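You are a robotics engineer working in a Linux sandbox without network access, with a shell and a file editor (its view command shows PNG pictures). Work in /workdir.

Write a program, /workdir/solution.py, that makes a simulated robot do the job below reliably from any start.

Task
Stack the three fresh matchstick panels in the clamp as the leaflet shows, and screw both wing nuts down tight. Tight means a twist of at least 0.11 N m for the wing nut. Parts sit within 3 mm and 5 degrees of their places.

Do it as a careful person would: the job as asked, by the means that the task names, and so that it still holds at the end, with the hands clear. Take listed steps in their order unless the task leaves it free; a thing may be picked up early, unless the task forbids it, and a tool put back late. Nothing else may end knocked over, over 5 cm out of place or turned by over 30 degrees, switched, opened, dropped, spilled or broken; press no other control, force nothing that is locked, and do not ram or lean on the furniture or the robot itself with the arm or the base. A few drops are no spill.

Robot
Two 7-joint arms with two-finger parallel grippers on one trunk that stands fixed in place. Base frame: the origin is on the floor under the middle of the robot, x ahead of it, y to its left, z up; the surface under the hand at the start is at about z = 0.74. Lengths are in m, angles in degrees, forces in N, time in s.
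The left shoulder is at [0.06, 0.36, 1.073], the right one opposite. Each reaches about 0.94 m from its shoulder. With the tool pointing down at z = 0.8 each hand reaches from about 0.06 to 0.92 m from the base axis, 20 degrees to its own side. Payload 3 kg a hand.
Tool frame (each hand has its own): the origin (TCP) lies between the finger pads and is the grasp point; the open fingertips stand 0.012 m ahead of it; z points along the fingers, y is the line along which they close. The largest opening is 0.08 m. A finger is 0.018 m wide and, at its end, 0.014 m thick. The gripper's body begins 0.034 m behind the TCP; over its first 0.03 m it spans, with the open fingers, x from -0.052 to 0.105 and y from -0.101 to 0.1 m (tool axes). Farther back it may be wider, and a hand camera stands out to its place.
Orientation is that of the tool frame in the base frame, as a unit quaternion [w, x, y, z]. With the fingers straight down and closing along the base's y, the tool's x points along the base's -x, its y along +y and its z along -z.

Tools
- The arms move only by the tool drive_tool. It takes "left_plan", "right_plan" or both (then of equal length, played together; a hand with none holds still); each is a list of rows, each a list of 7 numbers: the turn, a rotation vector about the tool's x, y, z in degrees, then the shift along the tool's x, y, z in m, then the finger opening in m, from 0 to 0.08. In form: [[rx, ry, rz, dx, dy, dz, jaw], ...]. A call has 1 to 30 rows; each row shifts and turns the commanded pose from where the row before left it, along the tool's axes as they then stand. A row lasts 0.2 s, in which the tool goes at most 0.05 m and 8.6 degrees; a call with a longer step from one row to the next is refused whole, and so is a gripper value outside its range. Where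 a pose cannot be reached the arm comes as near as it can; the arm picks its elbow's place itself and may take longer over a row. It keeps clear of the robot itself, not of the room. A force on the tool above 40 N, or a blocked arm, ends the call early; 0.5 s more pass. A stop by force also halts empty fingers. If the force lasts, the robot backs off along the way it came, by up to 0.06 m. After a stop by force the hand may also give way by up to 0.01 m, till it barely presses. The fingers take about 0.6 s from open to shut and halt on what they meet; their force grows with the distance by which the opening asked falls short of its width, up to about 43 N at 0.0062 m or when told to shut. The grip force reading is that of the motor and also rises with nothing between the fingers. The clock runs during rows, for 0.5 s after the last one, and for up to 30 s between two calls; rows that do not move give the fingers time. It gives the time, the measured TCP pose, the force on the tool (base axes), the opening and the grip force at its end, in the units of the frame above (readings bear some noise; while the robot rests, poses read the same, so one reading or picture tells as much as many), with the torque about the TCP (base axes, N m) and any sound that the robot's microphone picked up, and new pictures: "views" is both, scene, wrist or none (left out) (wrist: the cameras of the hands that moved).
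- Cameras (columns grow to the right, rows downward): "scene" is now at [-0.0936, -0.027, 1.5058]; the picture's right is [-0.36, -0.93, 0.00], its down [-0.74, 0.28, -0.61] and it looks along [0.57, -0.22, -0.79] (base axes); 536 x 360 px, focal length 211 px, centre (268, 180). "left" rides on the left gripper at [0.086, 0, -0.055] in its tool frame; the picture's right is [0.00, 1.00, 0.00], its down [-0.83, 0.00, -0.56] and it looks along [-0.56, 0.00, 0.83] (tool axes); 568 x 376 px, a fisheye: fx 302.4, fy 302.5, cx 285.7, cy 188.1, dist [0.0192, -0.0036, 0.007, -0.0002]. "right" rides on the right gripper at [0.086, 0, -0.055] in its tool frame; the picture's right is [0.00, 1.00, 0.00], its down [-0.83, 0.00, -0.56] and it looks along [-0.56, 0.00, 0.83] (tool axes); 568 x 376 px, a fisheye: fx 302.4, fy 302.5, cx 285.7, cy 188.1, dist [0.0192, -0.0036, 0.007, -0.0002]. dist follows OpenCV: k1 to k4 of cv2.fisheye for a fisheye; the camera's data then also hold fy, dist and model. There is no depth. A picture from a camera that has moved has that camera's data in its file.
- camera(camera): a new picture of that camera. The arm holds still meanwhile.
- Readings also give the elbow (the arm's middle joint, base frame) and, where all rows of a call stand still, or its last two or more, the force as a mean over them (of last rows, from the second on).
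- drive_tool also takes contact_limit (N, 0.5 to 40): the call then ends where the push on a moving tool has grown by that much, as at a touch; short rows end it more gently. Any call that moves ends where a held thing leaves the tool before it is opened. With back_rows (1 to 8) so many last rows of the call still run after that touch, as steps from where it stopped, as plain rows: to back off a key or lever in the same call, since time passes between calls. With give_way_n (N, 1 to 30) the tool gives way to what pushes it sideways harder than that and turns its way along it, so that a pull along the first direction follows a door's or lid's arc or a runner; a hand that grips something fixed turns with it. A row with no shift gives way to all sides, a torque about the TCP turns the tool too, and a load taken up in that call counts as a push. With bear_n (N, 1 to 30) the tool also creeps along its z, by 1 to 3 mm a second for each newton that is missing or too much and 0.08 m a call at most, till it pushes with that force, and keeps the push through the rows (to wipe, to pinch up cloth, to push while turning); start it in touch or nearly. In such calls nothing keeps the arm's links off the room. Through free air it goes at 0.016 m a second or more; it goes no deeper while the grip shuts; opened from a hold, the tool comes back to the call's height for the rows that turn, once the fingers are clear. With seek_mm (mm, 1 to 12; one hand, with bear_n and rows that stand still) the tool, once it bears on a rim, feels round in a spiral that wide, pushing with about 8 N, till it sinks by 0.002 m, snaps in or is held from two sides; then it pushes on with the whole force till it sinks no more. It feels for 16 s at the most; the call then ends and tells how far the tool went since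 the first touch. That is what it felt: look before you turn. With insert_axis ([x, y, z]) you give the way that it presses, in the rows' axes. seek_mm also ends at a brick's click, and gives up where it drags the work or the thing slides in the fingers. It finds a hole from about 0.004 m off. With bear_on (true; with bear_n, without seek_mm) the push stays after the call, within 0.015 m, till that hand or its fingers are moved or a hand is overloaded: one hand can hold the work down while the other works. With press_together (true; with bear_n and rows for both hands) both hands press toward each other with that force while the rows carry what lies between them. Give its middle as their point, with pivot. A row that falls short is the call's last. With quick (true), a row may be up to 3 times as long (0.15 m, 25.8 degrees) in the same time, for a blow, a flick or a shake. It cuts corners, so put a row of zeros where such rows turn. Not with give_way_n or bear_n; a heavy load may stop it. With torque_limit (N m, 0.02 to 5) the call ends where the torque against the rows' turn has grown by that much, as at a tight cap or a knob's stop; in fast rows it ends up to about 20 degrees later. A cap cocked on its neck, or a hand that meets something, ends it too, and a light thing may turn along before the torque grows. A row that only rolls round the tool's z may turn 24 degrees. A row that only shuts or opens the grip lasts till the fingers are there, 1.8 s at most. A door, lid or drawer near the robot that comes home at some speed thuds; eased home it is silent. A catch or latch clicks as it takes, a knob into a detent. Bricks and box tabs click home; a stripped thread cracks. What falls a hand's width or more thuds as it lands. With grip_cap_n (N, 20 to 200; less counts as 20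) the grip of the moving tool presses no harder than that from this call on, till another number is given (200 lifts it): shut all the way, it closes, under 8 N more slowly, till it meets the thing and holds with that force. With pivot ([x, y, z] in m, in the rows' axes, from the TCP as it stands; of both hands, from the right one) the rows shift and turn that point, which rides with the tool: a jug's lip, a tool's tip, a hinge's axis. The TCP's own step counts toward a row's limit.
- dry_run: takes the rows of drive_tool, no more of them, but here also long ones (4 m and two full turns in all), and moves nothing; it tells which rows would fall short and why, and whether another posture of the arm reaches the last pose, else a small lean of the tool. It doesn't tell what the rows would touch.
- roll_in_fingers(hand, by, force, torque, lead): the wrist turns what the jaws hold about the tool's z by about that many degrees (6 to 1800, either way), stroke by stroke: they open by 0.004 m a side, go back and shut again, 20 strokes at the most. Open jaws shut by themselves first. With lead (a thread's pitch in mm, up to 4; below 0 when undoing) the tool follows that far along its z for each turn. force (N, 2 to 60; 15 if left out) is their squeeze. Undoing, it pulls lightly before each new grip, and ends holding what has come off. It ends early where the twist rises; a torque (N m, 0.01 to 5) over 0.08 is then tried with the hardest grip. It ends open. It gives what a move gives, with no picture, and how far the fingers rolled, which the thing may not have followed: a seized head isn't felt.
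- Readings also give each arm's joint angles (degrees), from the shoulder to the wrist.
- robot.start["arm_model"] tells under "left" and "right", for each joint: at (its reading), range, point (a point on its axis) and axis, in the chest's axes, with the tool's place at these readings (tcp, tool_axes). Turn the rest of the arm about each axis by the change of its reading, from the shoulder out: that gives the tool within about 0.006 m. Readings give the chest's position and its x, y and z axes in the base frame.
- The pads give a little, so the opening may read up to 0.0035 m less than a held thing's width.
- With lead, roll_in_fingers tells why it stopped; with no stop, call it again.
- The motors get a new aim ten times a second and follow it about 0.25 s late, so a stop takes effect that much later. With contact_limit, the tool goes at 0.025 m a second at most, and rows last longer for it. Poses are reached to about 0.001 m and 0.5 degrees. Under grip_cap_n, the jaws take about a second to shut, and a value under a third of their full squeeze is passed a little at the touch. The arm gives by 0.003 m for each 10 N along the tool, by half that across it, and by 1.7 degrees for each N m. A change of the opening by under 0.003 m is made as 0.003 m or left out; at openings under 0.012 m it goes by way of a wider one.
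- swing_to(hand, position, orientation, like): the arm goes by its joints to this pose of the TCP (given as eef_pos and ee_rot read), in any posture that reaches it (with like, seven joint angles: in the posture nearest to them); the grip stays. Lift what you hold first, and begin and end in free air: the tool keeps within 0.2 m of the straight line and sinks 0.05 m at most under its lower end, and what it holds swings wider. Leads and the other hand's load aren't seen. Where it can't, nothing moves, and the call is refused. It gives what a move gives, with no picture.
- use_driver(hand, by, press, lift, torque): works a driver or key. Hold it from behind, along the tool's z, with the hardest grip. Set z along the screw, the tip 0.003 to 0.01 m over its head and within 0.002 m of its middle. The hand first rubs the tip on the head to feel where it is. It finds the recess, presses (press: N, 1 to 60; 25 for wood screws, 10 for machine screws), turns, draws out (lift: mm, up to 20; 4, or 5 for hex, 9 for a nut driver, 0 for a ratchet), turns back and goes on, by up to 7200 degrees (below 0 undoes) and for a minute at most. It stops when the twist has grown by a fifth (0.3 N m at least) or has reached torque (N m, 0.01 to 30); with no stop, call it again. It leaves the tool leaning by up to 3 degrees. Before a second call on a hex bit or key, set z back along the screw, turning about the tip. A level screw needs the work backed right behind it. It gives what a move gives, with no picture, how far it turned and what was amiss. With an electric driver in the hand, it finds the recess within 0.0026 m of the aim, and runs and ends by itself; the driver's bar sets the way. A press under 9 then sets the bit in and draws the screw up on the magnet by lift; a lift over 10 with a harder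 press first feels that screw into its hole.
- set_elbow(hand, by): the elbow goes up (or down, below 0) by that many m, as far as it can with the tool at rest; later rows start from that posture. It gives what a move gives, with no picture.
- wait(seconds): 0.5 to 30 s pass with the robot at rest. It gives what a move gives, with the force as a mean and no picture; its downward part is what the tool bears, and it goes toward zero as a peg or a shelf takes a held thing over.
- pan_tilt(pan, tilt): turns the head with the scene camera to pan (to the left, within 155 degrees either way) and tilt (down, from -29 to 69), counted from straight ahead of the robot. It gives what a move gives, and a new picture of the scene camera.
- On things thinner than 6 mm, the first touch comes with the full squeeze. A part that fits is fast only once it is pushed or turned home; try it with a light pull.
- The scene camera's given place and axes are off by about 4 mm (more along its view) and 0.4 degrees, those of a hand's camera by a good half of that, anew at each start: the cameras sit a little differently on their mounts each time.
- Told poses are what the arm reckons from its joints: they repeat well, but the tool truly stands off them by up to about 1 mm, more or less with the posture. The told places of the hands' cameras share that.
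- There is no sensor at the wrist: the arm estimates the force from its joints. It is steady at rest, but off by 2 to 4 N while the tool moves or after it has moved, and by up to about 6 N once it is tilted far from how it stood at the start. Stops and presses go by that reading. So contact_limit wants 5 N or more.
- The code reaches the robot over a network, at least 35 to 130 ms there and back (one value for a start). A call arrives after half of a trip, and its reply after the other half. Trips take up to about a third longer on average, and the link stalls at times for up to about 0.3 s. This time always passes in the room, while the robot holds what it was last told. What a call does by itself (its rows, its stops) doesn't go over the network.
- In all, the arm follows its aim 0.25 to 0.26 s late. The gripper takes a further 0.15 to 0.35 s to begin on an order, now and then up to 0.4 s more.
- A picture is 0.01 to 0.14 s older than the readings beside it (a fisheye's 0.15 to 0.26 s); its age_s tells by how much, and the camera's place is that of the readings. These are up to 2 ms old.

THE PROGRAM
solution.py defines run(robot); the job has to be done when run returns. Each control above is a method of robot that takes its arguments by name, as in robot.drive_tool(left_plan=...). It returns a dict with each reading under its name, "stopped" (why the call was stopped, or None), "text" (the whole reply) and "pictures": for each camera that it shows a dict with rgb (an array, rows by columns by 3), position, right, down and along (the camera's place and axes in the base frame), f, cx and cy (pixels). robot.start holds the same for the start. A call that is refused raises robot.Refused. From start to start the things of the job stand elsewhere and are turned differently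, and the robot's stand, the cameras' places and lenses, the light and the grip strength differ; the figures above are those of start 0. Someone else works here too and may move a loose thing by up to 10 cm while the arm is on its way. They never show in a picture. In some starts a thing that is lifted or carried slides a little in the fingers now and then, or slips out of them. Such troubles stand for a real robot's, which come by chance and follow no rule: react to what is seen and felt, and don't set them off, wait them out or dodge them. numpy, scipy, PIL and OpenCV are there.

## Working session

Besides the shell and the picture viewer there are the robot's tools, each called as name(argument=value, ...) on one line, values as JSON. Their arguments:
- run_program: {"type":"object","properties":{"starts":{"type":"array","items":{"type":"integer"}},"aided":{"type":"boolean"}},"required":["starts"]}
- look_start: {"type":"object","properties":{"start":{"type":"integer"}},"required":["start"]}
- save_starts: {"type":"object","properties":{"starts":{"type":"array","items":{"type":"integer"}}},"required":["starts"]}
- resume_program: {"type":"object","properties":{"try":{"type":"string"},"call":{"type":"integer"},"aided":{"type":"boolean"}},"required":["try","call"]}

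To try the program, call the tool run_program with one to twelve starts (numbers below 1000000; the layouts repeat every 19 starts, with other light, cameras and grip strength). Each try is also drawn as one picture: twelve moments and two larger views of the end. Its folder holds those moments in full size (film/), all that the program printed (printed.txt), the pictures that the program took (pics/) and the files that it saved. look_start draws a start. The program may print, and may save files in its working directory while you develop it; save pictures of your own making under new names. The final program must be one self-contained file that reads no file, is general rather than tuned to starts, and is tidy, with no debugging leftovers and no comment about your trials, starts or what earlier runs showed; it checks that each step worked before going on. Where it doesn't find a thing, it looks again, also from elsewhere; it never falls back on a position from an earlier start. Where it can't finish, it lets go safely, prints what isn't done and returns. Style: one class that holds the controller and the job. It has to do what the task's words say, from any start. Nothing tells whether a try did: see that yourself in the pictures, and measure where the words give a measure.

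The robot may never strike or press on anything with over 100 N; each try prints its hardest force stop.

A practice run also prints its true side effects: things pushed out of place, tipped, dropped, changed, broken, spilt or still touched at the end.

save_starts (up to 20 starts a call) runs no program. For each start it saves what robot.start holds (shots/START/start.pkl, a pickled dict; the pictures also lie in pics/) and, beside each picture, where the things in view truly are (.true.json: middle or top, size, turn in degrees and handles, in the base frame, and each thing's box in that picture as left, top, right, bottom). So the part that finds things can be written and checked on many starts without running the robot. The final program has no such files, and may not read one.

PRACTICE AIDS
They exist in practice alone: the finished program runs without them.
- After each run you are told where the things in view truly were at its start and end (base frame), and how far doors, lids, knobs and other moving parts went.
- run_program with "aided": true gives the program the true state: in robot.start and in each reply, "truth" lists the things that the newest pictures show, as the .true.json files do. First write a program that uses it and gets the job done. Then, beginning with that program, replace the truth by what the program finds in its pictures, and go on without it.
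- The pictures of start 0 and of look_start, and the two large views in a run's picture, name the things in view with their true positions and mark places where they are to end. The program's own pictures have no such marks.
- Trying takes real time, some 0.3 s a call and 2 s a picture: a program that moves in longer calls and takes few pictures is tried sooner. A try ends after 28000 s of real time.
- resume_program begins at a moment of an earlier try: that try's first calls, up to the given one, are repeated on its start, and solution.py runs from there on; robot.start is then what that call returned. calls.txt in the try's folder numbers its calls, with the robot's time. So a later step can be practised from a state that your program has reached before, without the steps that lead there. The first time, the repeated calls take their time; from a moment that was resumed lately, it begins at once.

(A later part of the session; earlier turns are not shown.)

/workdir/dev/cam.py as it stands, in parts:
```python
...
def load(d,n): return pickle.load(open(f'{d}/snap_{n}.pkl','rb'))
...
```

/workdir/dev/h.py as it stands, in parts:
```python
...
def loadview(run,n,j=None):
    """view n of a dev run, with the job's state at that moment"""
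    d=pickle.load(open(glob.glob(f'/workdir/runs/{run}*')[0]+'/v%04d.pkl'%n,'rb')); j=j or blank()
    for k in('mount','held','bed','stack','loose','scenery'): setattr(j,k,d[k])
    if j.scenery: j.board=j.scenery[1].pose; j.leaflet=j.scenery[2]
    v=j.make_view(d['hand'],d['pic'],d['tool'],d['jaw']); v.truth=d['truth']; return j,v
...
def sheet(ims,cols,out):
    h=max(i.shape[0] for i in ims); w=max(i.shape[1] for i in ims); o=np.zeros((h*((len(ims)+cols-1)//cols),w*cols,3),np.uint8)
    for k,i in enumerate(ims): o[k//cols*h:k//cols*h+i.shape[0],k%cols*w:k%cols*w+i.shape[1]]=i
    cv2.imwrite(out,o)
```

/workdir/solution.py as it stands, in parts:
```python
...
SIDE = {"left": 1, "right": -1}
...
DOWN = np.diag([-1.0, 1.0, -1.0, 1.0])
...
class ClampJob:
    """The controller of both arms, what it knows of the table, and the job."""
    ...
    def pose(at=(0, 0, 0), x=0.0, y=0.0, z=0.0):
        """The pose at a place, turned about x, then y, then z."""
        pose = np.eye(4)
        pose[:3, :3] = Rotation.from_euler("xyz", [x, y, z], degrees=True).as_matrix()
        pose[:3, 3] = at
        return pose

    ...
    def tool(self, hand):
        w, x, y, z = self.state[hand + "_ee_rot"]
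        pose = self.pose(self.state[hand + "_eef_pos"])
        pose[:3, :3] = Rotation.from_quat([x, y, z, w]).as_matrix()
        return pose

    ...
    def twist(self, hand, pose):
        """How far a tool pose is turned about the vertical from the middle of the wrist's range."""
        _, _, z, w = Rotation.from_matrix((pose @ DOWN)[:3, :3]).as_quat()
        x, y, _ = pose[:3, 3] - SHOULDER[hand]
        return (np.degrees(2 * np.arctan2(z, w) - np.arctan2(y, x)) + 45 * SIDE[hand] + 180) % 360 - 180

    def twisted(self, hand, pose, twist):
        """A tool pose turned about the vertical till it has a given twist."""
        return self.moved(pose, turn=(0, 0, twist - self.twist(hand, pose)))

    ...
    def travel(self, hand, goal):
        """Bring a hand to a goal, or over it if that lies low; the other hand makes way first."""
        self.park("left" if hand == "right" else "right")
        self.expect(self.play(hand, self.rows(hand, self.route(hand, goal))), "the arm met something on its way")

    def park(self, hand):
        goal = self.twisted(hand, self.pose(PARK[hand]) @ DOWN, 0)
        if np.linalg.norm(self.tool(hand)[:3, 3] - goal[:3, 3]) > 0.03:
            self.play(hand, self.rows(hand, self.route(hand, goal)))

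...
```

run_program(starts=[3], aided=true)

```text
start 3: the program ran to its end; ended at 824 s after 565 calls; force stops 0; side effects: clamp nut is still touched; picture: runs/023_start3/film.png
truly, at the start (base frame, m): fresh panel middle [0.564, 0.065, 0.766], turned -90.0 degrees; caul middle [0.484, -0.41, 0.767], turned -90.0 degrees; fresh panel middle [0.474, 0.065, 0.766], turned -90.0 degrees; caul middle [0.394, -0.41, 0.767], turned -90.0 degrees; fresh panel middle [0.384, 0.065, 0.766], turned -90.0 degrees; clamp beam middle [0.609, -0.502, 0.761], turned -173.0 degrees; collar middle [0.399, -0.218, 0.757], turned -88.0 degrees; collar middle [0.586, -0.119, 0.757], turned -67.0 degrees; wing nut middle [0.438, -0.035, 0.762], turned 130.0 degrees; wing nut middle [0.595, -0.04, 0.762], turned -31.0 degrees; clamp kit leaflet middle [0.759, -0.101, 0.873], turned -92.0 degrees; clamp bed middle [0.489, -0.17, 0.803], turned -90.0 degrees; clamp kit board middle [0.474, -0.17, 0.751], turned -90.0 degrees
truly, at the end (base frame, m): fresh panel middle [0.489, -0.171, 0.774], turned -90.0 degrees; caul middle [0.49, -0.169, 0.782], turned -90.0 degrees; fresh panel middle [0.49, -0.171, 0.809], turned -90.0 degrees; caul middle [0.49, -0.169, 0.8], turned -90.0 degrees; fresh panel middle [0.49, -0.169, 0.791], turned -90.0 degrees; clamp beam middle [0.49, -0.169, 0.821], turned -90.0 degrees; collar middle [0.49, -0.242, 0.836], turned -52.0 degrees; collar middle [0.49, -0.098, 0.836], turned -78.0 degrees; wing nut middle [0.438, -0.035, 0.762], turned 130.0 degrees; wing nut middle [0.347, 0.499, 1.056], turned -35.0 degrees; burnisher middle [0.389, -0.732, 0.779], turned -90.0 degrees; rubbing cork middle [0.319, -0.732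, 0.771], turned -90.0 degrees; stain bottle middle [0.464, -0.732, 0.778], turned -90.0 degrees; oil bottle middle [0.397, -0.812, 0.775], turned -90.0 degrees; wax brush middle [0.469, -0.812, 0.785], turned -90.0 degrees; wax tin middle [0.319, -0.812, 0.76], turned -90.0 degrees
[-0.1  0.3 -0. ] 0.94 bed [0.5 0.2 0. ] 0.03 0.69
[335] sink short 36.7 at 851.3
[340]  held [-7.6 -0.2 -4.8] [ 0.1 -6.2 -0.7] 0.35 held [ 6.1  0.1 -6.1] [ 0.  -4.9 -0. ] 0.43 bed [-0.1  0.3  0. ] -0.04 0.73
[351] sink short 41.8 at 850.9
[358] sink short 41.4 at 850.5
[369] sink short 41.1 at 850.2
[378] sink short 40.9 at 850.0
[389] sink short 41.5 at 850.6
[394]  held [10.  -0.7 -6.2] [ -0.  -18.4   0.6] 0.52 held [ 1.7 -0.3 -3.3] [ 0.  -0.5  0.1] 0.55 bed [-0.7 -1.4  0. ] 0.60 0.60
Setback: the panel sits badly in the fingers.
[399] put down panel (434 -549 756) y-179.7 t0 err [11.  -1.6 -0.2] y0.3 truetilt 0
[416] stock beam(609 -503 761 y7 t0), panel(423 -548 756 y-180 t0), nut(438 -36 762 y129 t0), nut(595 -41 762 y-32 t0), collar(399 -219 758 y45 t0), collar(594 -329 758 y-28 t0)
[420] examined r panel (423 -548 756) y-179.8 t0 err [-0.2 -0.7 -0.2] y0.2 truetilt 0 score 0.68
[421] grip r cost 0.0 w42 open64 pitch0 lean0 twist-17 z765.5
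[431]  held [-0.2 -0.3 -0.1] [-0.1 -0.3  0.1] 1.00 held [-0.   0.2 -0.2] [-0.  -0.2 -0.1] 0.98 bed [0.2 0.  0. ] -0.44 0.61
[436] == add beam t 680.8
[441] examined r beam (609 -503 761) y6.9 t0 err [-0.4 -0.9  0. ] y-0.1 truetilt 0 score 0.90
[442] grip r cost 0.0 w42 open64 pitch0 lean0 twist-23 z765.5
[452]  held [ 0.1 -0.2  0.2] [ 0.2  0.1 -0.1] 0.90 held [0.1 0.  0.1] [0.2 0.  0.1] 0.89 bed [1.9 0.8 0. ] -0.58 0.56
[457] == add collar t 713.5
[462] examined r collar (594 -329 758) y-169.4 t0 err [-0.3 -0.9  0.5] y-88.4 truetilt 0 score 0.67
[463] grip r cost 0.0 w22 open44 pitch0 lean0 twist22 z766.5
[473]  held [ 0.1 -0.2  0.6] [-0.   2.5  0.1] 0.69 held [-0.  -0.2  0.5] [-0.   0.1 -0.2] 0.58 bed [-1.  -0.1  0. ] 0.46 0.85
[478] == add collar t 746.4
[483] examined r collar (399 -219 758) y-78.5 t0 err [ 0.2 -0.8  0.5] y10.5 truetilt 0 score 0.72
[484] grip r cost 1.5 w22 open44 pitch0 lean0 twist-41 z766.5
[494]  held [ 0.9 -0.1 -0.2] [ 0.   0.9 -0.4] 0.60 held [-0.6  0.1  0.1] [-0.  -0.5  1.3] 0.72 bed [-0.  -0.2  0. ] 0.02 0.89
[499] == add nut t 778.1
[504] examined l nut (596 -40 762) y148.4 t0 err [ 0.6 -0.4  0.5] y-0.6 truetilt 0 score 0.89
[505] grip l cost 1.0 w18 open40 pitch0 lean0 twist65 z766.5
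[515]  held [0.4 0.3 0.3] [-0.  -0.6  0.7] 0.81 held [-0.   0.3  0. ] [ 0.  -0.9  0.5] 0.76 bed [-0.6  0.3  0. ] -0.07 0.62
[524] sink short 10.1 at 882.2
Setback: something lies on the studs.
Stopped: there is no room to put the nut down. Not done: nut, nut, tightening the nuts.
calls 565 pics 90 real 731
```

```bash
cd /workdir && cut -c1-260 runs/023_start3/printed.txt | head -80
```

```text
[0] == make_room t 0.0
[28] stock beam(609 -503 761 y7 t0), caul(394 -410 767 y90 t0), caul(484 -410 767 y90 t0), panel(475 65 766 y-90 t0), panel(384 65 766 y-90 t0), panel(565 65 766 y-90 t0), nut(438 -35 762 y131 t0), nut(595 -41 762 y-32 t0), collar(586 -120 758 y-1 t0), collar(
[34] examined r collar (586 -120 758) y-75.9 t0 err [-0.  -0.8  0.5] y-8.9 truetilt 0 score 0.71
[35] grip r cost 0.0 w22 open44 pitch0 lean0 twist-40 z766.5
[46] put down collar (594 -329 758) y-90.1 t0 err [-0.  -1.   0.5] y-9.1 truetilt 0
[46] == add panel t 111.2
[51] examined l panel (565 65 766) y-89.9 t0 err [ 1.  -0.4 -0.2] y0.1 truetilt 0 score 0.81
[52] grip l cost 0.5 w42 open64 pitch0 lean0 twist-15 z775.5
[62]  held [-0.5  0.5  0.5] [-0.1  0.1 -0.1] 0.87 held [0.1 0.3 0.2] [-0.1  0.   0.3] 0.91 bed [-1. -1.  0.] -0.21 0.79
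[69] == add caul t 149.7
[75] examined r caul (484 -411 767) y90.0 t0 err [-0.2 -0.6  0. ] y-0.0 truetilt 0 score 0.99
[76] grip r cost 0.0 w42 open64 pitch0 lean0 twist53 z775.5
[86]  held [ 0.3 -0.4  0.2] [ 0.1 -0.2  0.1] 0.95 held [-0.3  0.4  0.3] [ 0.   0.2 -0. ] 0.94 bed [-0.8  0.3  0. ] 0.22 0.79
[98] == add panel t 195.7
[104] examined l panel (385 65 766) y-90.2 t0 err [ 1.5 -0.3 -0.2] y-0.2 truetilt 0 score 0.90
[105] grip l cost 0.0 w42 open64 pitch0 lean0 twist-4 z775.5
[115]  held [-1.   0.8  0.6] [-0.2 -1.1 -0. ] 0.94 held [ 0.  -0.1  0.7] [ 0.1  0.7 -0. ] 0.84 bed [ 0.6 -0.3  0. ] -0.01 0.67
[127] == add caul t 238.3
[133] examined r caul (394 -411 767) y90.0 t0 err [-0.3 -0.8  0. ] y-0.0 truetilt 0 score 0.97
[134] grip r cost 0.0 w42 open64 pitch0 lean0 twist56 z775.5
[144]  held [-0.7 -0.3  0.3] [-0.  -0.3  0.4] 0.93 held [-0.2  0.1 -0.4] [-0.1  0.  -0.1] 0.93 bed [-0.   0.6  0. ] -0.05 0.64
[156] == add panel t 282.4
[162] examined l panel (477 65 756) y-89.7 t0 err [  2.6  -0.4 -10.2] y0.3 truetilt 0 score 0.78
[163] grip l cost 0.0 w42 open64 pitch0 lean0 twist-10 z765.5
[173]  held [-7.8 -1.6 -4.7] [-0.  -1.1  0. ] 0.65 held [-11.4   2.   -5.1] [-0.1  0.7  0.2] 0.88 bed [ 0.1 -0.5  0. ] -0.12 0.59
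[181] sink short 44.8 at 849.9
[186]  held [12.9 -0.   4.2] [ 0.1 11.8  0.2] 0.88 held [ 6.1  0.3 -1.1] [ 0.1 -0.9 -0.3] 0.59 bed [0.8 0.7 0. ] 0.16 0.56
[194] sink short 12.9 at 818.5
[201] sink short 12.8 at 818.4
[212] sink short 12.6 at 818.2
[224] sink short 16.7 at 822.3
[234] sink short 12.3 at 817.9
[239]  held [ 0.9 -0.3  1.7] [-0.   6.1 -0.1] 0.86 held [ 0.3  0.  -0.1] [ 0.1 -0.   0.2] 0.85 bed [-0.8 -0.5  0. ] -0.10 0.66
[247] sink short 12.5 at 818.6
[253] sink short 13.0 at 819.1
[263] sink short 12.8 at 818.9
[274] sink short 19.9 at 826.0
[285] sink short 19.5 at 825.6
[291] sink short 12.7 at 818.8
Setback: the panel didn't go down on the stack.
[297] put down panel (354 -91 756) y-89.9 t0 err [ 1.3 -2.1 -0.2] y0.1 truetilt 0
[314] stock beam(608 -503 761 y7 t0), panel(354 -89 756 y-90 t0), nut(595 -41 762 y148 t0), nut(438 -35 762 y-50 t0), collar(399 -218 758 y-2 t0), collar(594 -329 758 y2 t0)
[318] examined r panel (353 -90 756) y-90.4 t0 err [ 0.1 -1.  -0.2] y-0.4 truetilt 0 score 0.91
[320] grip r cost 3.0 w42 open64 pitch0 lean0 twist3 z765.5
[330]  held [-2.8 -0.2 -0.3] [-0.  -0.3  0. ] 0.95 held [-11.3  -0.1  -0.1] [-0.1  0.3 -0. ] 0.94 bed [0.5 0.2 0. ] 0.03 0.69
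[335] sink short 36.7 at 851.3
[340]  held [-7.6 -0.2 -4.8] [ 0.1 -6.2 -0.7] 0.35 held [ 6.1  0.1 -6.1] [ 0.  -4.9 -0. ] 0.43 bed [-0.1  0.3  0. ] -0.04 0.73
[351] sink short 41.8 at 850.9
[358] sink short 41.4 at 850.5
[369] sink short 41.1 at 850.2
[378] sink short 40.9 at 850.0
[389] sink short 41.5 at 850.6
[394]  held [10.  -0.7 -6.2] [ -0.  -18.4   0.6] 0.52 held [ 1.7 -0.3 -3.3] [ 0.  -0.5  0.1] 0.55 bed [-0.7 -1.4  0. ] 0.60 0.60
Setback: the panel sits badly in the fingers.
[399] put down panel (434 -549 756) y-179.7 t0 err [11.  -1.6 -0.2] y0.3 truetilt 0
[416] stock beam(609 -503 761 y7 t0), panel(423 -548 756 y-180 t0), nut(438 -36 762 y129 t0), nut(595 -41 762 y-32 t0), collar(399 -219 758 y45 t0), collar(594 -329 758 y-28 t0)
[420] examined r panel (423 -548 756) y-179.8 t0 err [-0.2 -0.7 -0.2] y0.2 truetilt 0 score 0.68
[421] grip r cost 0.0 w42 open64 pitch0 lean0 twist-17 z765.5
[431]  held [-0.2 -0.3 -0.1] [-0.1 -0.3  0.1] 1.00 held [-0.   0.2 -0.2] [-0.  -0.2 -0.1] 0.98 bed [0.2 0.  0. ] -0.44 0.61
[436] == add beam t 680.8
[441] examined r beam (609 -503 761) y6.9 t0 err [-0.4 -0.9  0. ] y-0.1 truetilt 0 score 0.90
[442] grip r cost 0.0 w42 open64 pitch0 lean0 twist-23 z765.5
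[452]  held [ 0.1 -0.2  0.2] [ 0.2  0.1 -0.1] 0.90 held [0.1 0.  0.1] [0.2 0.  0.1] 0.89 bed [1.9 0.8 0. ] -0.58 0.56
[457] == add collar t 713.5
[462] examined r collar (594 -329 758) y-169.4 t0 err [-0.3 -0.9  0.5] y-88.4 truetilt 0 score 0.67
[463] grip r cost 0.0 w22 open44 pitch0 lean0 twist22 z766.5
[473]  held [ 0.1 -0.2  0.6] [-0.   2.5  0.1] 0.69 held [-0.  -0.2  0.5] [-0.   0.1 -0.2] 0.58 bed [-1.  -0.1  0. ] 0.46 0.85
[478] == add collar t 746.4
[483] examined r collar (399 -219 758) y-78.5 t0 err [ 0.2 -0.8  0.5] y10.5 truetilt 0 score 0.72
[484] grip r cost 1.5 w22 open44 pitch0 lean0 twist-41 z766.5
[494]  held [ 0.9 -0.1 -0.2] [ 0.   0.9 -0.4] 0.60 held [-0.6  0.1  0.1] [-0.  -0.5  1.3] 0.72 bed [-0.  -0.2  0. ] 0.02 0.89
[499] == add nut t 778.1
[504] examined l nut (596 -40 762) y148.4 t0 err [ 0.6 -0.4  0.5] y-0.6 truetilt 0 score 0.89
[505] grip l cost 1.0 w18 open40 pitch0 lean0 twist65 z766.5
[515]  held [0.4 0.3 0.3] [-0.  -0.6  0.7] 0.81 held [-0.   0.3  0. ] [ 0.  -0.9  0.5] 0.76 bed [-0.6  0.3  0. ] -0.07 0.62
[524] sink short 10.1 at 882.2
Setback: something lies on the studs.
Stopped: there is no room to put the nut down. Not done: nut, nut, tightening the nuts.
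calls 565 pics 90 real 731
```

View /workdir/runs/023_start3/film.png

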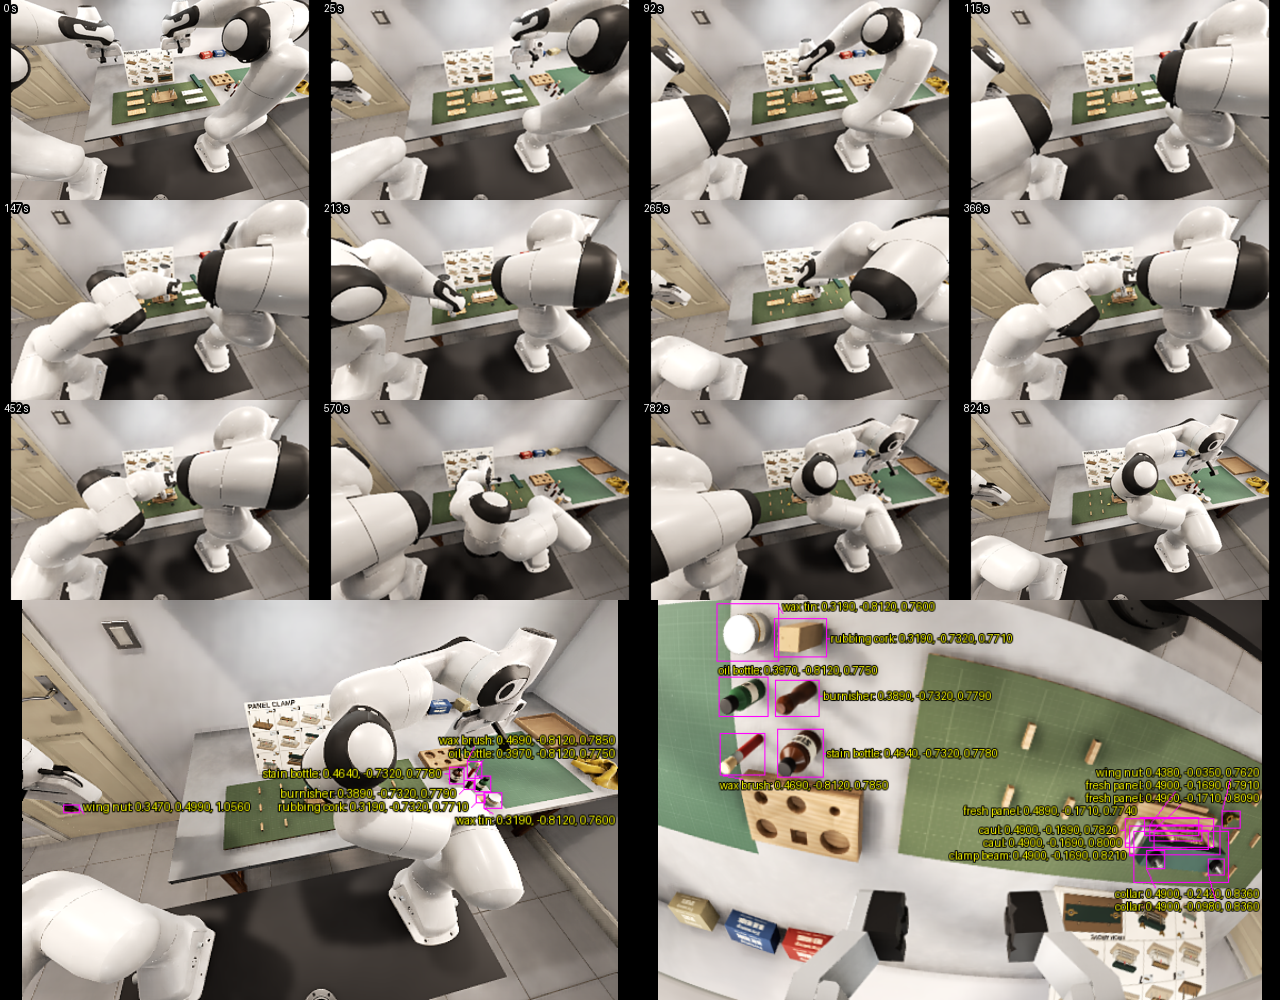

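```bash
cd /workdir && grep -n "measure" runs/023_start3/log.txt | sed -n 30,45p | cut -c1-150; awk '$1>=156 && $1<=200 || /^   >>/ && 0' runs/023_start3/log.txt | cut -c1-220
```

```text
59:      measure collar [ 627.3 -635.7  757.5] 0.73 [ 613.1 -636.8  752.2]
67:      measure collar [ 586.2 -119.6  757.5] 0.71 [ 586.  -119.8  757.5]
91:      measure panel [564.9  65.1 765.8] 0.81 [565.   64.6 765.8]
122:      measure caul [ 483.8 -410.2  767. ] 0.99 [ 483.8 -410.6  767. ]
158:      measure panel [384.4  64.8 765.8] 0.90 [385.5  64.7 765.8]
194:      measure caul [ 394.  -410.1  767. ] 0.97 [ 393.7 -410.8  767. ]
230:      measure panel [474.5  65.1 765.8] 0.78 [476.6  64.6 755.8]
406:      measure beam [ 609.3 -500.7  761. ] 0.88 [ 608.4 -502.7  761. ]
407:      measure beam [ 711.3 -512.7  761. ] 0.08 [ 716.7 -515.7  749. ]
408:      measure beam [ 507.3 -494.7  761. ] 0.30 [ 508.2 -514.8  761. ]
409:      measure beam [ 690.3 -458.7  761. ] 0.08 [ 692.3 -475.3  771. ]
410:      measure beam [ 519.3 -545.7  761. ] 0.07 [ 520.2 -551.7  761. ]
411:      measure panel [357.3 -92.7 755.8] 0.97 [353.5 -89.4 755.8]
412:      measure panel [ 582.3 -653.7  755.8] 0.60 [ 587.4 -668.3  749.1]
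413:      measure panel [ 525.3 -233.7  755.8] 0.20 [ 524.6 -230.3  755.8]
414:      measure panel [ 450.3 -227.7  755.8] 0.22 [ 456.6 -217.7  755.8]
156 r 3 {} [0.4891, -0.1829, 0.8366] F [0.7, -0.4, -2.6] T [0.12, 0.07, -0.23] w 0.0535 j7 -95.9 282.4  
157 l 1 {} [0.3482, 0.5001, 1.0594] F [0.7, 1.1, 0.6] T [-0.26, 0.14, -0.12] w 0.0801 j7 -5.7 283.6  
158 r 19 {} [0.3512, -0.5503, 1.0609] F [0.7, 0.3, -1.7] T [-0.12, 0.23, -0.06] w 0.0535 j7 -67.3 287.9  
159 l 16 {} [0.4701, 0.1355, 0.901] F [0.9, -0.4, 0.7] T [0.12, 0.12, -0.16] w 0.0801 j7 20.4 291.7  
160 camera 36
161 l 7 {} [0.4703, -0.0054, 0.9007] F [-2.4, 1.1, 0.3] T [-0.21, -0.28, -0.24] w 0.0801 j7 23.3 293.8  
162 camera 37
163 dry_run every row is in reach
164 l 1 {} [0.4704, -0.0052, 0.9008] F [-2.3, 1.0, 0.8] T [-0.29, -0.28, -0.08] w 0.064 j7 23.5 295.6  
165 l 16 {} [0.476, 0.0768, 0.8158] F [-0.5, 0.3, 0.2] T [-0.32, -0.09, -0.07] w 0.064 j7 -78.3 299.4  
166 camera 38
167 l 11 {'contact_limit': 8} [0.4758, 0.0768, 0.7656] F [-0.5, 1.7, 0.7] T [-0.24, 0.04, -0.08] w 0.064 j7 -87.8 302.3  
168 l 1 {'grip_cap_n': 25} [0.4756, 0.0766, 0.7646] F [-0.4, 1.5, 0.9] T [-0.3, 0.06, -0.11] w 0.0414 j7 -88.0 304.3  
169 l 2 {} [0.4756, 0.0769, 0.7848] F [-0.2, 0.5, 0.2] T [-0.19, -0.01, -0.16] w 0.0414 j7 -86.0 305.2  
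170 l 12 {} [0.4184, -0.1294, 0.9052] F [-2.8, 0.6, -0.2] T [-0.25, -0.27, -0.23] w 0.0414 j7 -55.5 308.2  
171 camera 39
172 l 7 {} [0.5591, -0.1304, 0.9048] F [0.1, 0.6, -0.5] T [-0.13, -0.07, -0.08] w 0.0414 j7 -63.5 310.4  
173 camera 40
174 l 5 {} [0.4889, -0.139, 0.8875] F [-1.6, -0.2, 0.5] T [-0.01, -0.1, -0.19] w 0.0414 j7 -60.3 312.2  
175 l 6 {'contact_limit': 8} [0.4889, -0.1383, 0.8625] F [-1.1, 0.1, 2.6] T [-0.06, -0.22, 0.03] w 0.0414 j7 -61.4 314.1  
176 l 1 {} [0.4885, -0.1391, 0.8626] F [-1.1, 0.4, 2.1] T [0.01, -0.05, 0.14] w 0.0414 j7 -61.3 314.9  
177 l 12 {'contact_limit': 8} [0.489, -0.1396, 0.8527] F [-1.5, -0.4, 1.8] T [-0.09, -0.21, 0.04] w 0.0414 j7 -61.8 316.3 stopped in row 4 (left hand): the force on the tool changed by as much as was asked; the commanded
178 l 1 {} [0.4878, -0.1395, 0.855] F [-1.2, -0.6, 1.8] T [-0.06, -0.15, -0.12] w 0.0414 j7 -61.7 317.1  
179 l 10 {'contact_limit': 8} [0.4878, -0.139, 0.8499] F [-0.5, 0.8, 3.3] T [-0.23, -0.19, -0.1] w 0.0414 j7 -61.9 318.2 stopped in row 3 (left hand): the force on the tool changed by as much as was asked; the commanded 
180 l 1 {} [0.488, -0.1392, 0.8521] F [-0.7, 1.0, 2.5] T [-0.25, -0.06, -0.28] w 0.0414 j7 -61.9 319.0  
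181 l 10 {'contact_limit': 8} [0.4877, -0.1391, 0.8499] F [-1.1, 1.1, 3.0] T [-0.24, -0.06, -0.09] w 0.0414 j7 -62.0 320.0 stopped in row 2 (left hand): the force on the tool changed by as much as was asked; the commande
182 l 3 {'contact_limit': 8} [0.4878, -0.1395, 0.8622] F [-1.6, -0.5, 2.3] T [-0.01, -0.01, -0.31] w 0.0414 j7 -61.6 321.2  
183 l 5 {} [0.4197, -0.1303, 0.9047] F [-1.5, 0.3, 0.0] T [-0.11, -0.15, 0.11] w 0.0414 j7 -55.9 322.8  
184 camera 41
185 l 7 {} [0.5593, -0.1304, 0.9054] F [0.0, 0.2, 1.1] T [-0.15, -0.05, -0.27] w 0.0414 j7 -64.3 324.9  
186 camera 42
187 l 5 {} [0.4891, -0.1576, 0.8883] F [-1.6, -0.1, 0.6] T [0.03, -0.16, 0.2] w 0.0414 j7 -67.6 326.8  
188 l 6 {'contact_limit': 8} [0.4887, -0.1574, 0.8619] F [-0.7, 0.0, 1.2] T [0.12, 0.03, -0.01] w 0.0414 j7 -69.3 328.5  
189 l 1 {} [0.4887, -0.1573, 0.8621] F [-0.7, 0.0, 1.1] T [0.11, 0.02, 0.02] w 0.0414 j7 -69.3 329.3  
190 l 1 {} [0.4893, -0.1566, 0.8631] F [-1.0, 0.4, 0.2] T [-0.07, -0.17, 0.07] w 0.0414 j7 -70.2 330.1  
191 l 1 {} [0.489, -0.1567, 0.8631] F [-1.3, 0.3, 0.0] T [-0.05, -0.14, 0.05] w 0.0414 j7 -70.2 330.8  
192 l 12 {'contact_limit': 8} [0.4891, -0.1567, 0.8184] F [-2.1, 1.8, 1.5] T [-0.19, -0.08, -0.03] w 0.0414 j7 -73.9 333.7 stopped in row 11 (left hand): the force on the tool changed by as much as was asked; the command
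193 l 1 {} [0.489, -0.1566, 0.8204] F [-2.7, 2.1, 0.4] T [-0.18, -0.27, 0.02] w 0.0414 j7 -73.8 334.4  
194 l 3 {'contact_limit': 8} [0.4892, -0.1569, 0.8185] F [-3.0, 3.5, 3.4] T [-0.43, -0.14, -0.15] w 0.0414 j7 -74.0 335.6 stopped in row 3 (left hand): the force on the tool changed by as much as was asked; the commanded
195 l 9 {'contact_limit': 8} [0.489, -0.1574, 0.8617] F [-0.1, 2.0, 1.6] T [-0.2, -0.13, -0.15] w 0.0414 j7 -71.1 337.9  
196 l 1 {} [0.4893, -0.1568, 0.8627] F [-0.7, 1.7, 2.5] T [-0.12, -0.19, -0.13] w 0.0414 j7 -71.6 338.7  
197 l 1 {} [0.4907, -0.1572, 0.8627] F [-0.4, 1.7, 1.5] T [-0.35, 0.11, -0.1] w 0.0414 j7 -71.2 339.5  
198 l 1 {} [0.4897, -0.1572, 0.8624] F [-0.4, 1.7, 2.4] T [-0.14, 0.07, -0.11] w 0.0414 j7 -71.2 340.2  
199 l 12 {'contact_limit': 8} [0.4897, -0.158, 0.8186] F [-0.7, -0.4, 5.3] T [-0.1, -0.06, -0.14] w 0.0414 j7 -74.2 343.0 stopped in row 11 (left hand): the force on the tool changed by as much as was asked; the commande
200 l 1 {} [0.4899, -0.1579, 0.8197] F [-0.7, -0.2, 3.8] T [-0.06, -0.11, -0.06] w 0.0414 j7 -74.2 343.8  
```

```bash
cd /workdir && awk '$1>=505 && $1<=565' runs/023_start3/log.txt | cut -c1-250 | head -32; awk '$1>=560 && $1<=565' runs/023_start3/log.txt | cut -c1-250; head -c 1500 runs/023_start3/calls.txt; ls runs/023_start3 | grep -v pkl
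```

```text
505 dry_run every row is in reach
506 l 1 {} [0.5899, -0.1102, 0.8986] F [0.1, 1.5, 2.5] T [-0.18, -0.01, 0.06] w 0.04 j7 20.3 793.2  
507 l 6 {} [0.5957, -0.0405, 0.8199] F [-0.9, -1.0, 1.6] T [-0.03, -0.17, -0.11] w 0.04 j7 -4.4 795.0  
508 camera 88
509 l 11 {'contact_limit': 8} [0.5957, -0.04, 0.7658] F [-0.5, -0.8, 4.9] T [0.07, -0.11, -0.02] w 0.04 j7 -5.4 797.9  
510 l 1 {'grip_cap_n': 25} [0.5958, -0.0399, 0.7658] F [-0.2, -0.9, 5.0] T [0.09, -0.12, -0.02] w 0.0165 j7 -5.5 799.6  
511 l 2 {} [0.5953, -0.0402, 0.7856] F [0.3, -0.1, 1.1] T [-0.19, -0.02, -0.19] w 0.0165 j7 -5.1 800.6  
512 l 15 {} [0.5596, -0.1313, 0.9058] F [-0.4, -0.7, 0.1] T [0.03, -0.19, -0.03] w 0.0165 j7 -61.6 804.2  
513 camera 89
514 l 7 {} [0.4926, -0.1311, 0.9053] F [-1.5, -0.5, 0.9] T [0.02, -0.19, -0.18] w 0.0165 j7 -49.0 806.4  
515 camera 90
516 l 14 {} [0.493, -0.1364, 0.9035] F [0.1, 0.7, 2.0] T [-0.18, -0.07, 0.04] w 0.0165 j7 -44.5 807.7  
517 l 8 {} [0.4929, -0.1364, 0.9034] F [-0.3, 0.8, 1.7] T [-0.23, -0.14, -0.02] w 0.0165 j7 -44.4 808.5  
518 l 8 {} [0.4929, -0.1364, 0.9035] F [-0.3, 0.8, 1.7] T [-0.22, -0.11, -0.03] w 0.0165 j7 -44.4 809.2  
519 l 8 {} [0.4929, -0.1364, 0.9034] F [-0.1, 0.8, 1.8] T [-0.23, -0.09, 0.01] w 0.0165 j7 -44.4 810.0  
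520 l 8 {} [0.4929, -0.1364, 0.9035] F [-0.2, 0.8, 1.6] T [-0.21, -0.11, -0.02] w 0.0165 j7 -44.4 810.8  
521 l 8 {} [0.493, -0.1364, 0.9034] F [-0.2, 0.9, 1.6] T [-0.24, -0.11, -0.02] w 0.0165 j7 -44.5 811.6  
522 l 8 {} [0.493, -0.1364, 0.9034] F [-0.3, 0.9, 1.6] T [-0.24, -0.12, -0.01] w 0.0165 j7 -44.5 812.3  
523 l 8 {} [0.493, -0.1364, 0.9034] F [-0.2, 0.8, 1.6] T [-0.22, -0.09, -0.03] w 0.0165 j7 -44.5 813.1  
524 l 7 {'contact_limit': 8} [0.4932, -0.1363, 0.8822] F [-0.2, 0.7, 0.0] T [-0.19, -0.24, 0.09] w 0.0165 j7 -45.2 814.9  
525 dry_run left hand would fall short: row 2, 3, 4, 5, 6, 7, 8, 9, 10, 11, 12 (row 2: the arm would meet the other arm; short by 0.016 m and 15.0 degrees; anothe
526 dry_run left hand would fall short: row 2, 3, 4, 5, 6, 7, 8, 9, 10 (row 2: the arm would meet the other arm; short by 0.021 m and 10.0 degrees; another postur
527 dry_run left hand would fall short: row 2, 3, 4, 5, 6, 7, 8, 9, 10 (row 2: the arm would meet the other arm; short by 0.022 m and 7.0 degrees; another posture
528 dry_run left hand would fall short: row 2, 3, 4, 5, 6, 7, 8, 9, 10 (row 2: the arm would meet the other arm; short by 0.022 m and 2.0 degrees; another posture
529 dry_run left hand would fall short: row 2, 3, 4, 5, 6, 7, 8, 9, 10 (row 2: the arm would meet the other arm; short by 0.022 m and 2.0 degrees; another posture
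530 dry_run left hand would fall short: row 2, 3, 4, 5, 6 (row 2: the arm would meet the other arm; short by 0.022 m and 6.0 degrees; another posture of the arm r
531 dry_run left hand would fall short: row 2, 3, 4, 5, 6, 7, 8, 9, 10 (row 2: the arm would meet the other arm; short by 0.022 m and 10.0 degrees; another postur
532 dry_run left hand would fall short: row 2, 3, 4, 5, 6, 7, 8, 9, 10, 11 (row 2: the arm would meet the other arm; short by 0.019 m and 12.0 degrees; another po
533 dry_run left hand would fall short: row 2, 3, 4, 5, 6, 7, 8, 9, 10, 11, 12 (row 2: the arm would meet the other arm; short by 0.017 m and 15.0 degrees; anothe
534 dry_run left hand would fall short: row 2, 3, 4, 5, 6, 7, 8, 9, 10 (row 2: the arm would meet the other arm; short by 0.023 m and 15.0 degrees; another postur
535 dry_run left hand would fall short: row 2, 3, 4, 5, 6, 7, 8, 9, 10 (row 2: the arm would meet the other arm; short by 0.023 m and 10.0 degrees; another postur
536 dry_run left hand would fall short: row 2, 3, 4, 5, 6, 7, 8, 9, 10 (row 2: the arm would meet the other arm; short by 0.023 m and 7.0 degrees; another posture
560 dry_run left hand would fall short: row 2, 3, 4, 5, 6, 7, 8, 9, 10, 11 (row 2: the arm would meet the other arm; short by 0.022 m and 12.0 degrees; another po
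561 dry_run left hand would fall short: row 2, 3, 4, 5, 6, 7, 8, 9, 10, 11, 12 (row 2: the arm would meet the other arm; short by 0.016 m and 16.0 degrees; anothe
562 dry_run left hand would fall short: row 2, 3, 4, 5, 6, 7, 8, 9, 10 (row 2: the arm would meet the other arm; short by 0.02 m and 7.0 degrees; another posture 
563 dry_run left hand would fall short: row 2, 3, 4, 5, 6, 7, 8, 9, 10 (row 2: the arm would meet the other arm; short by 0.02 m and 2.0 degrees; another posture 
564 dry_run left hand would fall short: row 2, 3, 4, 5, 6, 7, 8, 9, 10 (row 2: the arm would meet the other arm; short by 0.02 m and 2.0 degrees; another posture 
565 l 25 {} [0.347, 0.5, 1.0603] F [0.4, -0.1, -0.5] T [-0.03, -0.01, 0.0] w 0.0165 j7 -4.7 823.7  
1 3.9 s drive_tool
2 6.1 s drive_tool
3 6.1 s camera
4 8.5 s drive_tool
5 8.6 s camera
6 12.6 s drive_tool
7 16.6 s drive_tool
8 16.6 s camera
9 19.1 s drive_tool
10 19.1 s camera
11 22.1 s drive_tool
12 22.2 s camera
13 24.6 s drive_tool
14 24.7 s camera
15 29.6 s drive_tool
16 29.6 s camera
17 33.4 s drive_tool
18 33.5 s camera
19 36.9 s drive_tool
20 37.0 s camera
21 43.7 s drive_tool
22 44.7 s drive_tool
23 50.5 s drive_tool
24 50.6 s camera
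25 54.4 s drive_tool
26 54.5 s camera
27 58.3 s drive_tool
28 58.3 s camera
29 86.7 s drive_tool
30 88.1 s drive_tool
31 92.2 s drive_tool
32 92.3 s camera
33 94.3 s drive_tool
34 94.4 s camera
35 95.0 s dry_run
36 96.2 s drive_tool
37 98.0 s drive_tool
38 98.0 s camera
39 100.8 s drive_tool
40 102.6 s drive_tool
41 103.5 s drive_tool
42 103.7 s dry_run
43 106.6 s drive_tool
44 109.0 s drive_tool
45 110.0 s drive_tool
46 111.2 s drive_tool
47 115.2 s drive_tool
48 119.4 s drive_tool
49 119.4 s camera
50 121.4 s drive_tool
51 121.5 s camera
52 121.9 s dry_run
53 123.1 s drive_tool
54 126.9 s drive_tool
55 127.0 s camera
56 129.8 s drive_tool
57 131.5 s drive_tool
58 132.5 s drive_tool
59 135.3 s drive_tool
60 135.4 s camera
61 137.5 s drive_tool
62 137.6 s camera
63 139.4 s drive_tool
64 141.1 s drive_tool
65 141.9 s drive_tool
66 142.7 s drive_tool
67 147.4 s drive_tool
68 148.6 s drive_tool
69 149.7 s drive_tool
70 151.6 s drive_tool
71 158.0 s drive_tool
72 160.6 s drive_tool
73 160.7 s camera
74 162.7 s drive_tool
75 162.7 s cameracalls.txt
film
film.png
log.txt
pics
printed.txt
solution.py
```

```bash
cd /workdir/dev && cat > t15.py <<'E'
from h import *
run=sys.argv[1]; ims=[]
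for n in map(int,sys.argv[2:]):
    d=pickle.load(open(glob.glob(f'/workdir/runs/{run}*')[0]+'/v%04d.pkl'%n,'rb'))
    im=d['pic']['rgb'][:,:,::-1].copy(); cv2.putText(im,str(n),(5,20),0,.7,(0,255,255),2); ims.append(im)
sheet(ims,2 if len(ims)<=4 else 3,'a.png')
E
ls ../runs/023_start3/v03[1-4]*; python3 t15.py 023 328 330 338 340
```

```text
../runs/023_start3/v0310.pkl
../runs/023_start3/v0312.pkl
../runs/023_start3/v0314.pkl
../runs/023_start3/v0316.pkl
../runs/023_start3/v0318.pkl
../runs/023_start3/v0323.pkl
../runs/023_start3/v0328.pkl
../runs/023_start3/v0330.pkl
../runs/023_start3/v0338.pkl
../runs/023_start3/v0340.pkl
```

View /workdir/dev/a.png

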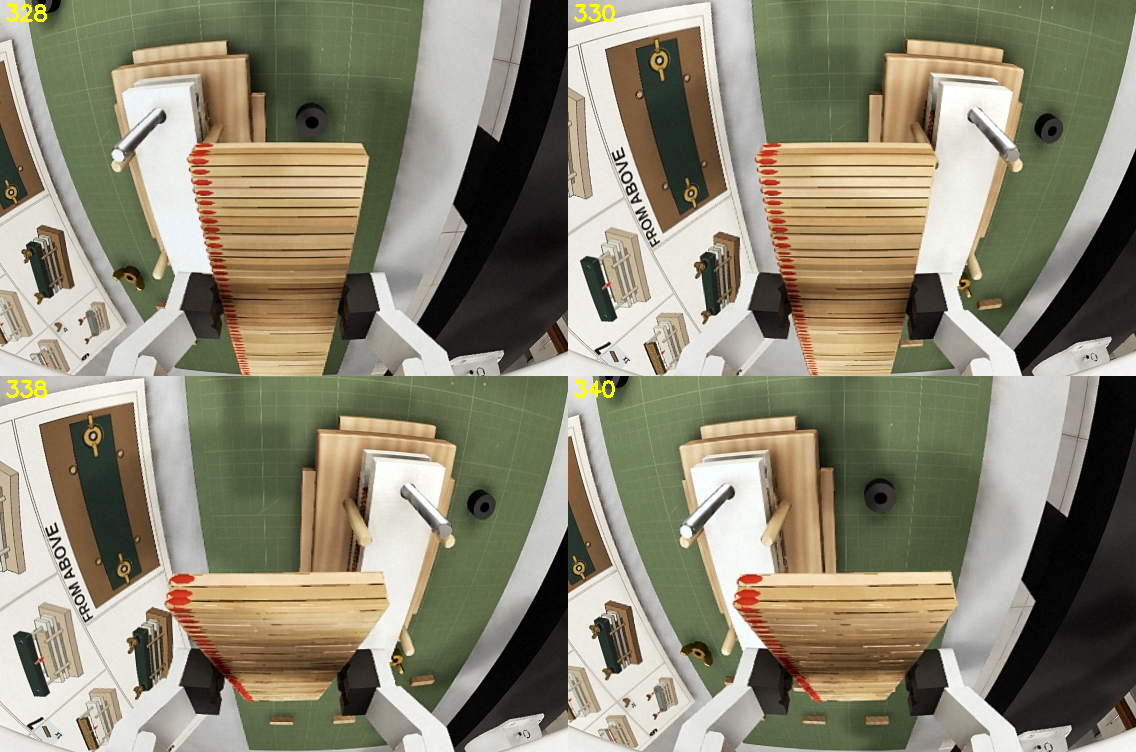

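```bash
cd /workdir && cat > dev/e20.py <<'E'

def run(robot):
    j=ClampJob(robot)
    def show(tag,h):
        s=j.state; print(tag,h,s[h+'_joint angles'],s[h+'_elbow'],s[h+'_eef_pos'],'twist %.0f'%j.twist(h,j.tool(h)),s['clock'])
    for h in SIDE:
        show('now',h)
        for k in range(2):
            j.state=robot.set_elbow(hand=h,by=0.2); show('up',h); print('   ',j.state['text'][:250].split('\n')[0], j.state['stopped'])
    h='right'; j.park('left')
    for tw in (0,90,-90,130,-130,0):
        j.travel(h,j.twisted(h,j.pose((0.5,-0.17,1.05))@DOWN,tw)); show('twist %d'%tw,h)
    j.state=robot.set_elbow(hand=h,by=0.2); show('up',h)
    for tw in (90,-90,130,-130,0):
        j.travel(h,j.twisted(h,j.pose((0.5,-0.17,1.05))@DOWN,tw)); show('twist %d'%tw,h)
        j.state=robot.set_elbow(hand=h,by=0.2); show('   up',h)
    print([ (x['at'],x['range']) for x in robot.start['arm_model']['right']['joints']] if 'arm_model' in robot.start else '')
E
(cat src/*.py | sed '/^def run(robot)/,$d'; cat dev/e20.py) > solution.py
```

```text
(no output)
```

resume_program(try="023_start3", call=159)

```text
start 3: the program crashed; ended at 372 s after 26 calls; force stops 0; side effects: none; picture: runs/024_start3/film.png
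truly, at the start (base frame, m): fresh panel middle [0.564, 0.065, 0.766], turned -90.0 degrees; caul middle [0.484, -0.41, 0.767], turned -90.0 degrees; fresh panel middle [0.474, 0.065, 0.766], turned -90.0 degrees; caul middle [0.394, -0.41, 0.767], turned -90.0 degrees; fresh panel middle [0.384, 0.065, 0.766], turned -90.0 degrees; clamp beam middle [0.609, -0.502, 0.761], turned -173.0 degrees; collar middle [0.399, -0.218, 0.757], turned -88.0 degrees; collar middle [0.586, -0.119, 0.757], turned -67.0 degrees; wing nut middle [0.438, -0.035, 0.762], turned 130.0 degrees; wing nut middle [0.595, -0.04, 0.762], turned -31.0 degrees; clamp kit leaflet middle [0.759, -0.101, 0.873], turned -92.0 degrees; clamp bed middle [0.489, -0.17, 0.803], turned -90.0 degrees; clamp kit board middle [0.474, -0.17, 0.751], turned -90.0 degrees
truly, at the end (base frame, m): fresh panel middle [0.488, -0.171, 0.774], turned -90.0 degrees; caul middle [0.489, -0.169, 0.782], turned -90.0 degrees; fresh panel middle [0.474, 0.065, 0.766], turned -90.0 degrees; caul middle [0.489, -0.171, 0.8], turned -90.0 degrees; fresh panel middle [0.488, -0.169, 0.791], turned -90.0 degrees; clamp beam middle [0.609, -0.502, 0.761], turned -173.0 degrees; collar middle [0.399, -0.218, 0.757], turned -88.0 degrees; collar middle [0.594, -0.328, 0.757], turned -81.0 degrees; wing nut middle [0.438, -0.035, 0.762], turned 130.0 degrees; wing nut middle [0.595, -0.04, 0.762], turned -31.0 degrees; clamp bed middle [0.489, -0.17, 0.803], turned -90.0 degrees; clamp kit board middle [0.474, -0.17, 0.751], turned -90.0 degrees; clamp kit leaflet middle [0.759, -0.101, 0.873], turned -92.0 degrees
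-10.8, 17.5, 133.5, 3.7, 56.7, -138.0] [0.0751, -0.3341, 1.3982] [0.5002, -0.1703, 1.0503] twist 90 308.6
twist -90 right [-13.0, -12.6, 34.9, 133.3, 8.8, 57.5, 38.5] [0.0681, -0.313, 1.396] [0.5001, -0.1707, 1.0506] twist -90 314.8
twist 130 right [7.6, -10.8, 15.1, 133.6, 3.5, 56.6, -178.1] [0.076, -0.336, 1.398] [0.5004, -0.1703, 1.0508] twist 130 322.4
twist -130 right [-19.5, -13.6, 41.2, 133.1, 10.6, 57.8, 76.9] [0.065, -0.304, 1.3951] [0.5002, -0.1701, 1.0502] twist -130 331.1
twist 0 right [-3.2, -11.3, 25.7, 133.3, 5.5, 57.1, -49.4] [0.0731, -0.3249, 1.397] [0.5003, -0.1698, 1.0502] twist 0 335.7
up right [-3.2, -11.3, 25.8, 133.3, 5.6, 57.1, -49.3] [0.0731, -0.3249, 1.397] [0.5003, -0.1698, 1.0504] twist 0 336.6
twist 90 right [6.3, -10.6, 16.6, 133.3, 3.5, 57.0, -138.1] [0.0771, -0.3351, 1.3979] [0.5002, -0.17, 1.0502] twist 90 340.0
   up right [6.3, -10.6, 16.6, 133.3, 3.5, 57.0, -138.0] [0.0769, -0.3339, 1.398] [0.5002, -0.17, 1.0502] twist 90 340.8
twist -90 right [-12.1, -12.5, 34.1, 133.4, 8.7, 57.2, 38.6] [0.0681, -0.3139, 1.3961] [0.5002, -0.1698, 1.0503] twist -90 347.0
   up right [-12.1, -12.5, 34.1, 133.4, 8.7, 57.2, 38.5] [0.0681, -0.3139, 1.3961] [0.5001, -0.1698, 1.0503] twist -90 347.9
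twist 130 right [7.9, -10.5, 15.0, 133.2, 3.1, 57.2, -177.3] [0.0779, -0.336, 1.398] [0.5001, -0.17, 1.0504] twist 130 355.4
   up right [7.9, -10.5, 15.0, 133.2, 3.1, 57.2, -177.2] [0.0779, -0.336, 1.398] [0.5001, -0.1699, 1.0504] twist 130 356.3
twist -130 right [-19.8, -14.1, 41.4, 133.6, 11.1, 57.3, 76.5] [0.0619, -0.3031, 1.3951] [0.4997, -0.1707, 1.0502] twist -130 365.2
   up right [-19.8, -14.1, 41.4, 133.6, 11.1, 57.3, 76.5] [0.0619, -0.3031, 1.3951] [0.4996, -0.1706, 1.0503] twist -130 366.0
twist 0 right [-3.2, -11.5, 25.6, 133.5, 5.9, 57.0, -49.9] [0.0719, -0.325, 1.397] [0.5, -0.1703, 1.0504] twist 0 370.6
   up right [-3.2, -11.5, 25.7, 133.5, 5.9, 57.0, -49.8] [0.0719, -0.325, 1.397] [0.5, -0.1703, 1.0505] twist 0 371.5
Traceback (most recent call last):
  File "solution.py", line 1205, in run
    print([ (x['at'],x['range']) for x in robot.start['arm_model']['right']['joints']] if 'arm_model' in robot.start else '')
                                          ~~~~~~~~~~~~~~~~~~~~~~~~~~~~~~~~~^^^^^^^^^^
KeyError: 'joints'
```

```bash
cd /workdir && head -12 runs/024_start3/printed.txt | cut -c1-250; python3 - <<'E'
import pickle
d=pickle.load(open('/workdir/data/0.pkl','rb'))
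print(d['start'].keys()); print(d['start'].get('arm_model',{}).get('right'))
E
```

```text
now left [-86.4, -7.4, 116.3, 143.4, 11.5, 33.8, 20.4] [0.1291, 0.2781, 1.382] [0.47, 0.1356, 0.9011] twist 74 291.7
up left [-86.5, -7.4, 116.4, 143.4, 11.6, 33.8, 20.3] [0.1291, 0.2781, 1.382] [0.4701, 0.1356, 0.9011] twist 73 292.7
    clock: 292.7 None
up left [-86.4, -7.4, 116.4, 143.4, 11.6, 33.8, 20.3] [0.1291, 0.2781, 1.382] [0.4701, 0.1355, 0.9011] twist 73 293.6
    clock: 293.6 None
now right [-72.1, -43.7, 35.8, 152.8, 25.8, 67.2, -67.3] [0.0542, -0.183, 1.3481] [0.3512, -0.5503, 1.0607] twist 0 293.6
up right [-51.3, -37.2, 17.1, 153.8, 11.3, 62.6, -54.9] [-0.001, -0.2449, 1.3721] [0.3509, -0.5507, 1.0605] twist 0 294.9
    clock: 294.9 None
up right [-34.8, -35.6, 1.6, 154.0, 0.9, 61.6, -46.0] [-0.0351, -0.291, 1.3779] [0.3511, -0.5505, 1.0606] twist 0 296.1
    clock: 296.1 None
twist 0 right [-4.3, -11.4, 26.7, 133.3, 6.0, 57.1, -49.6] [0.0721, -0.324, 1.397] [0.5006, -0.1704, 1.0503] twist -0 304.8
twist 90 right [5.3, -10.8, 17.5, 133.5, 3.7, 56.7, -138.0] [0.0751, -0.3341, 1.3982] [0.5002, -0.1703, 1.0503] twist 90 308.6
dict_keys(['stopped', 'text', 'clock', 'left_eef_pos', 'left_ee_rot', 'left_wrist_force', 'left_torque', 'left_gripper_width', 'left_finger_force', 'left_joint angles', 'left_elbow', 'right_eef_pos', 'right_ee_rot', 'right_wrist_force', 'right_torque', 'right_gripper_width', 'right_finger_force', 'right_joint angles', 'right_elbow', 'chest position', 'chest axes', 'head pan, tilt', 'truth', 'pictures', 'arm_model'])
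{'at': [5.35, -24.44, 5.62, 148.49, 2.78, 55.79, 8.85], 'range': [[-164.0, 164.0], [-99.0, 99.0], [-164.0, 164.0], [6.0, 174.0], [-164.0, 164.0], [-33.0, 179.0], [-209.0, 119.0]], 'point': [[0.06, -0.36, 0.0], [0.06, -0.36, 0.0], [-0.0702, -0.3722, 0.2877], [0.0035, -0.3572, 0.3217], [0.3626, -0.2969, 0.1744], [0.3626, -0.2969, 0.1744], [0.4497, -0.2833, 0.0675]], 'axis': [[0.0, 0.0, 1.0], [-0.0933, 0.9956, 0.0], [-0.4119, -0.0386, 0.9104], [-0.1816, 0.9825, -0.0405], [0.8178, 0.128, -0.5611], [-0.1549, 0.9879, -0.0003], [0.0014, -0.0001, -1.0]], 'slides': [False, False, False, False, False, False, False], 'tcp': [0.4498, -0.2833, -0.0325], 'tool_axes': [[-1.0, -0.001, -0.0014], [-0.001, 1.0, -0.0001], [0.0014, -0.0001, -1.0]]}
```

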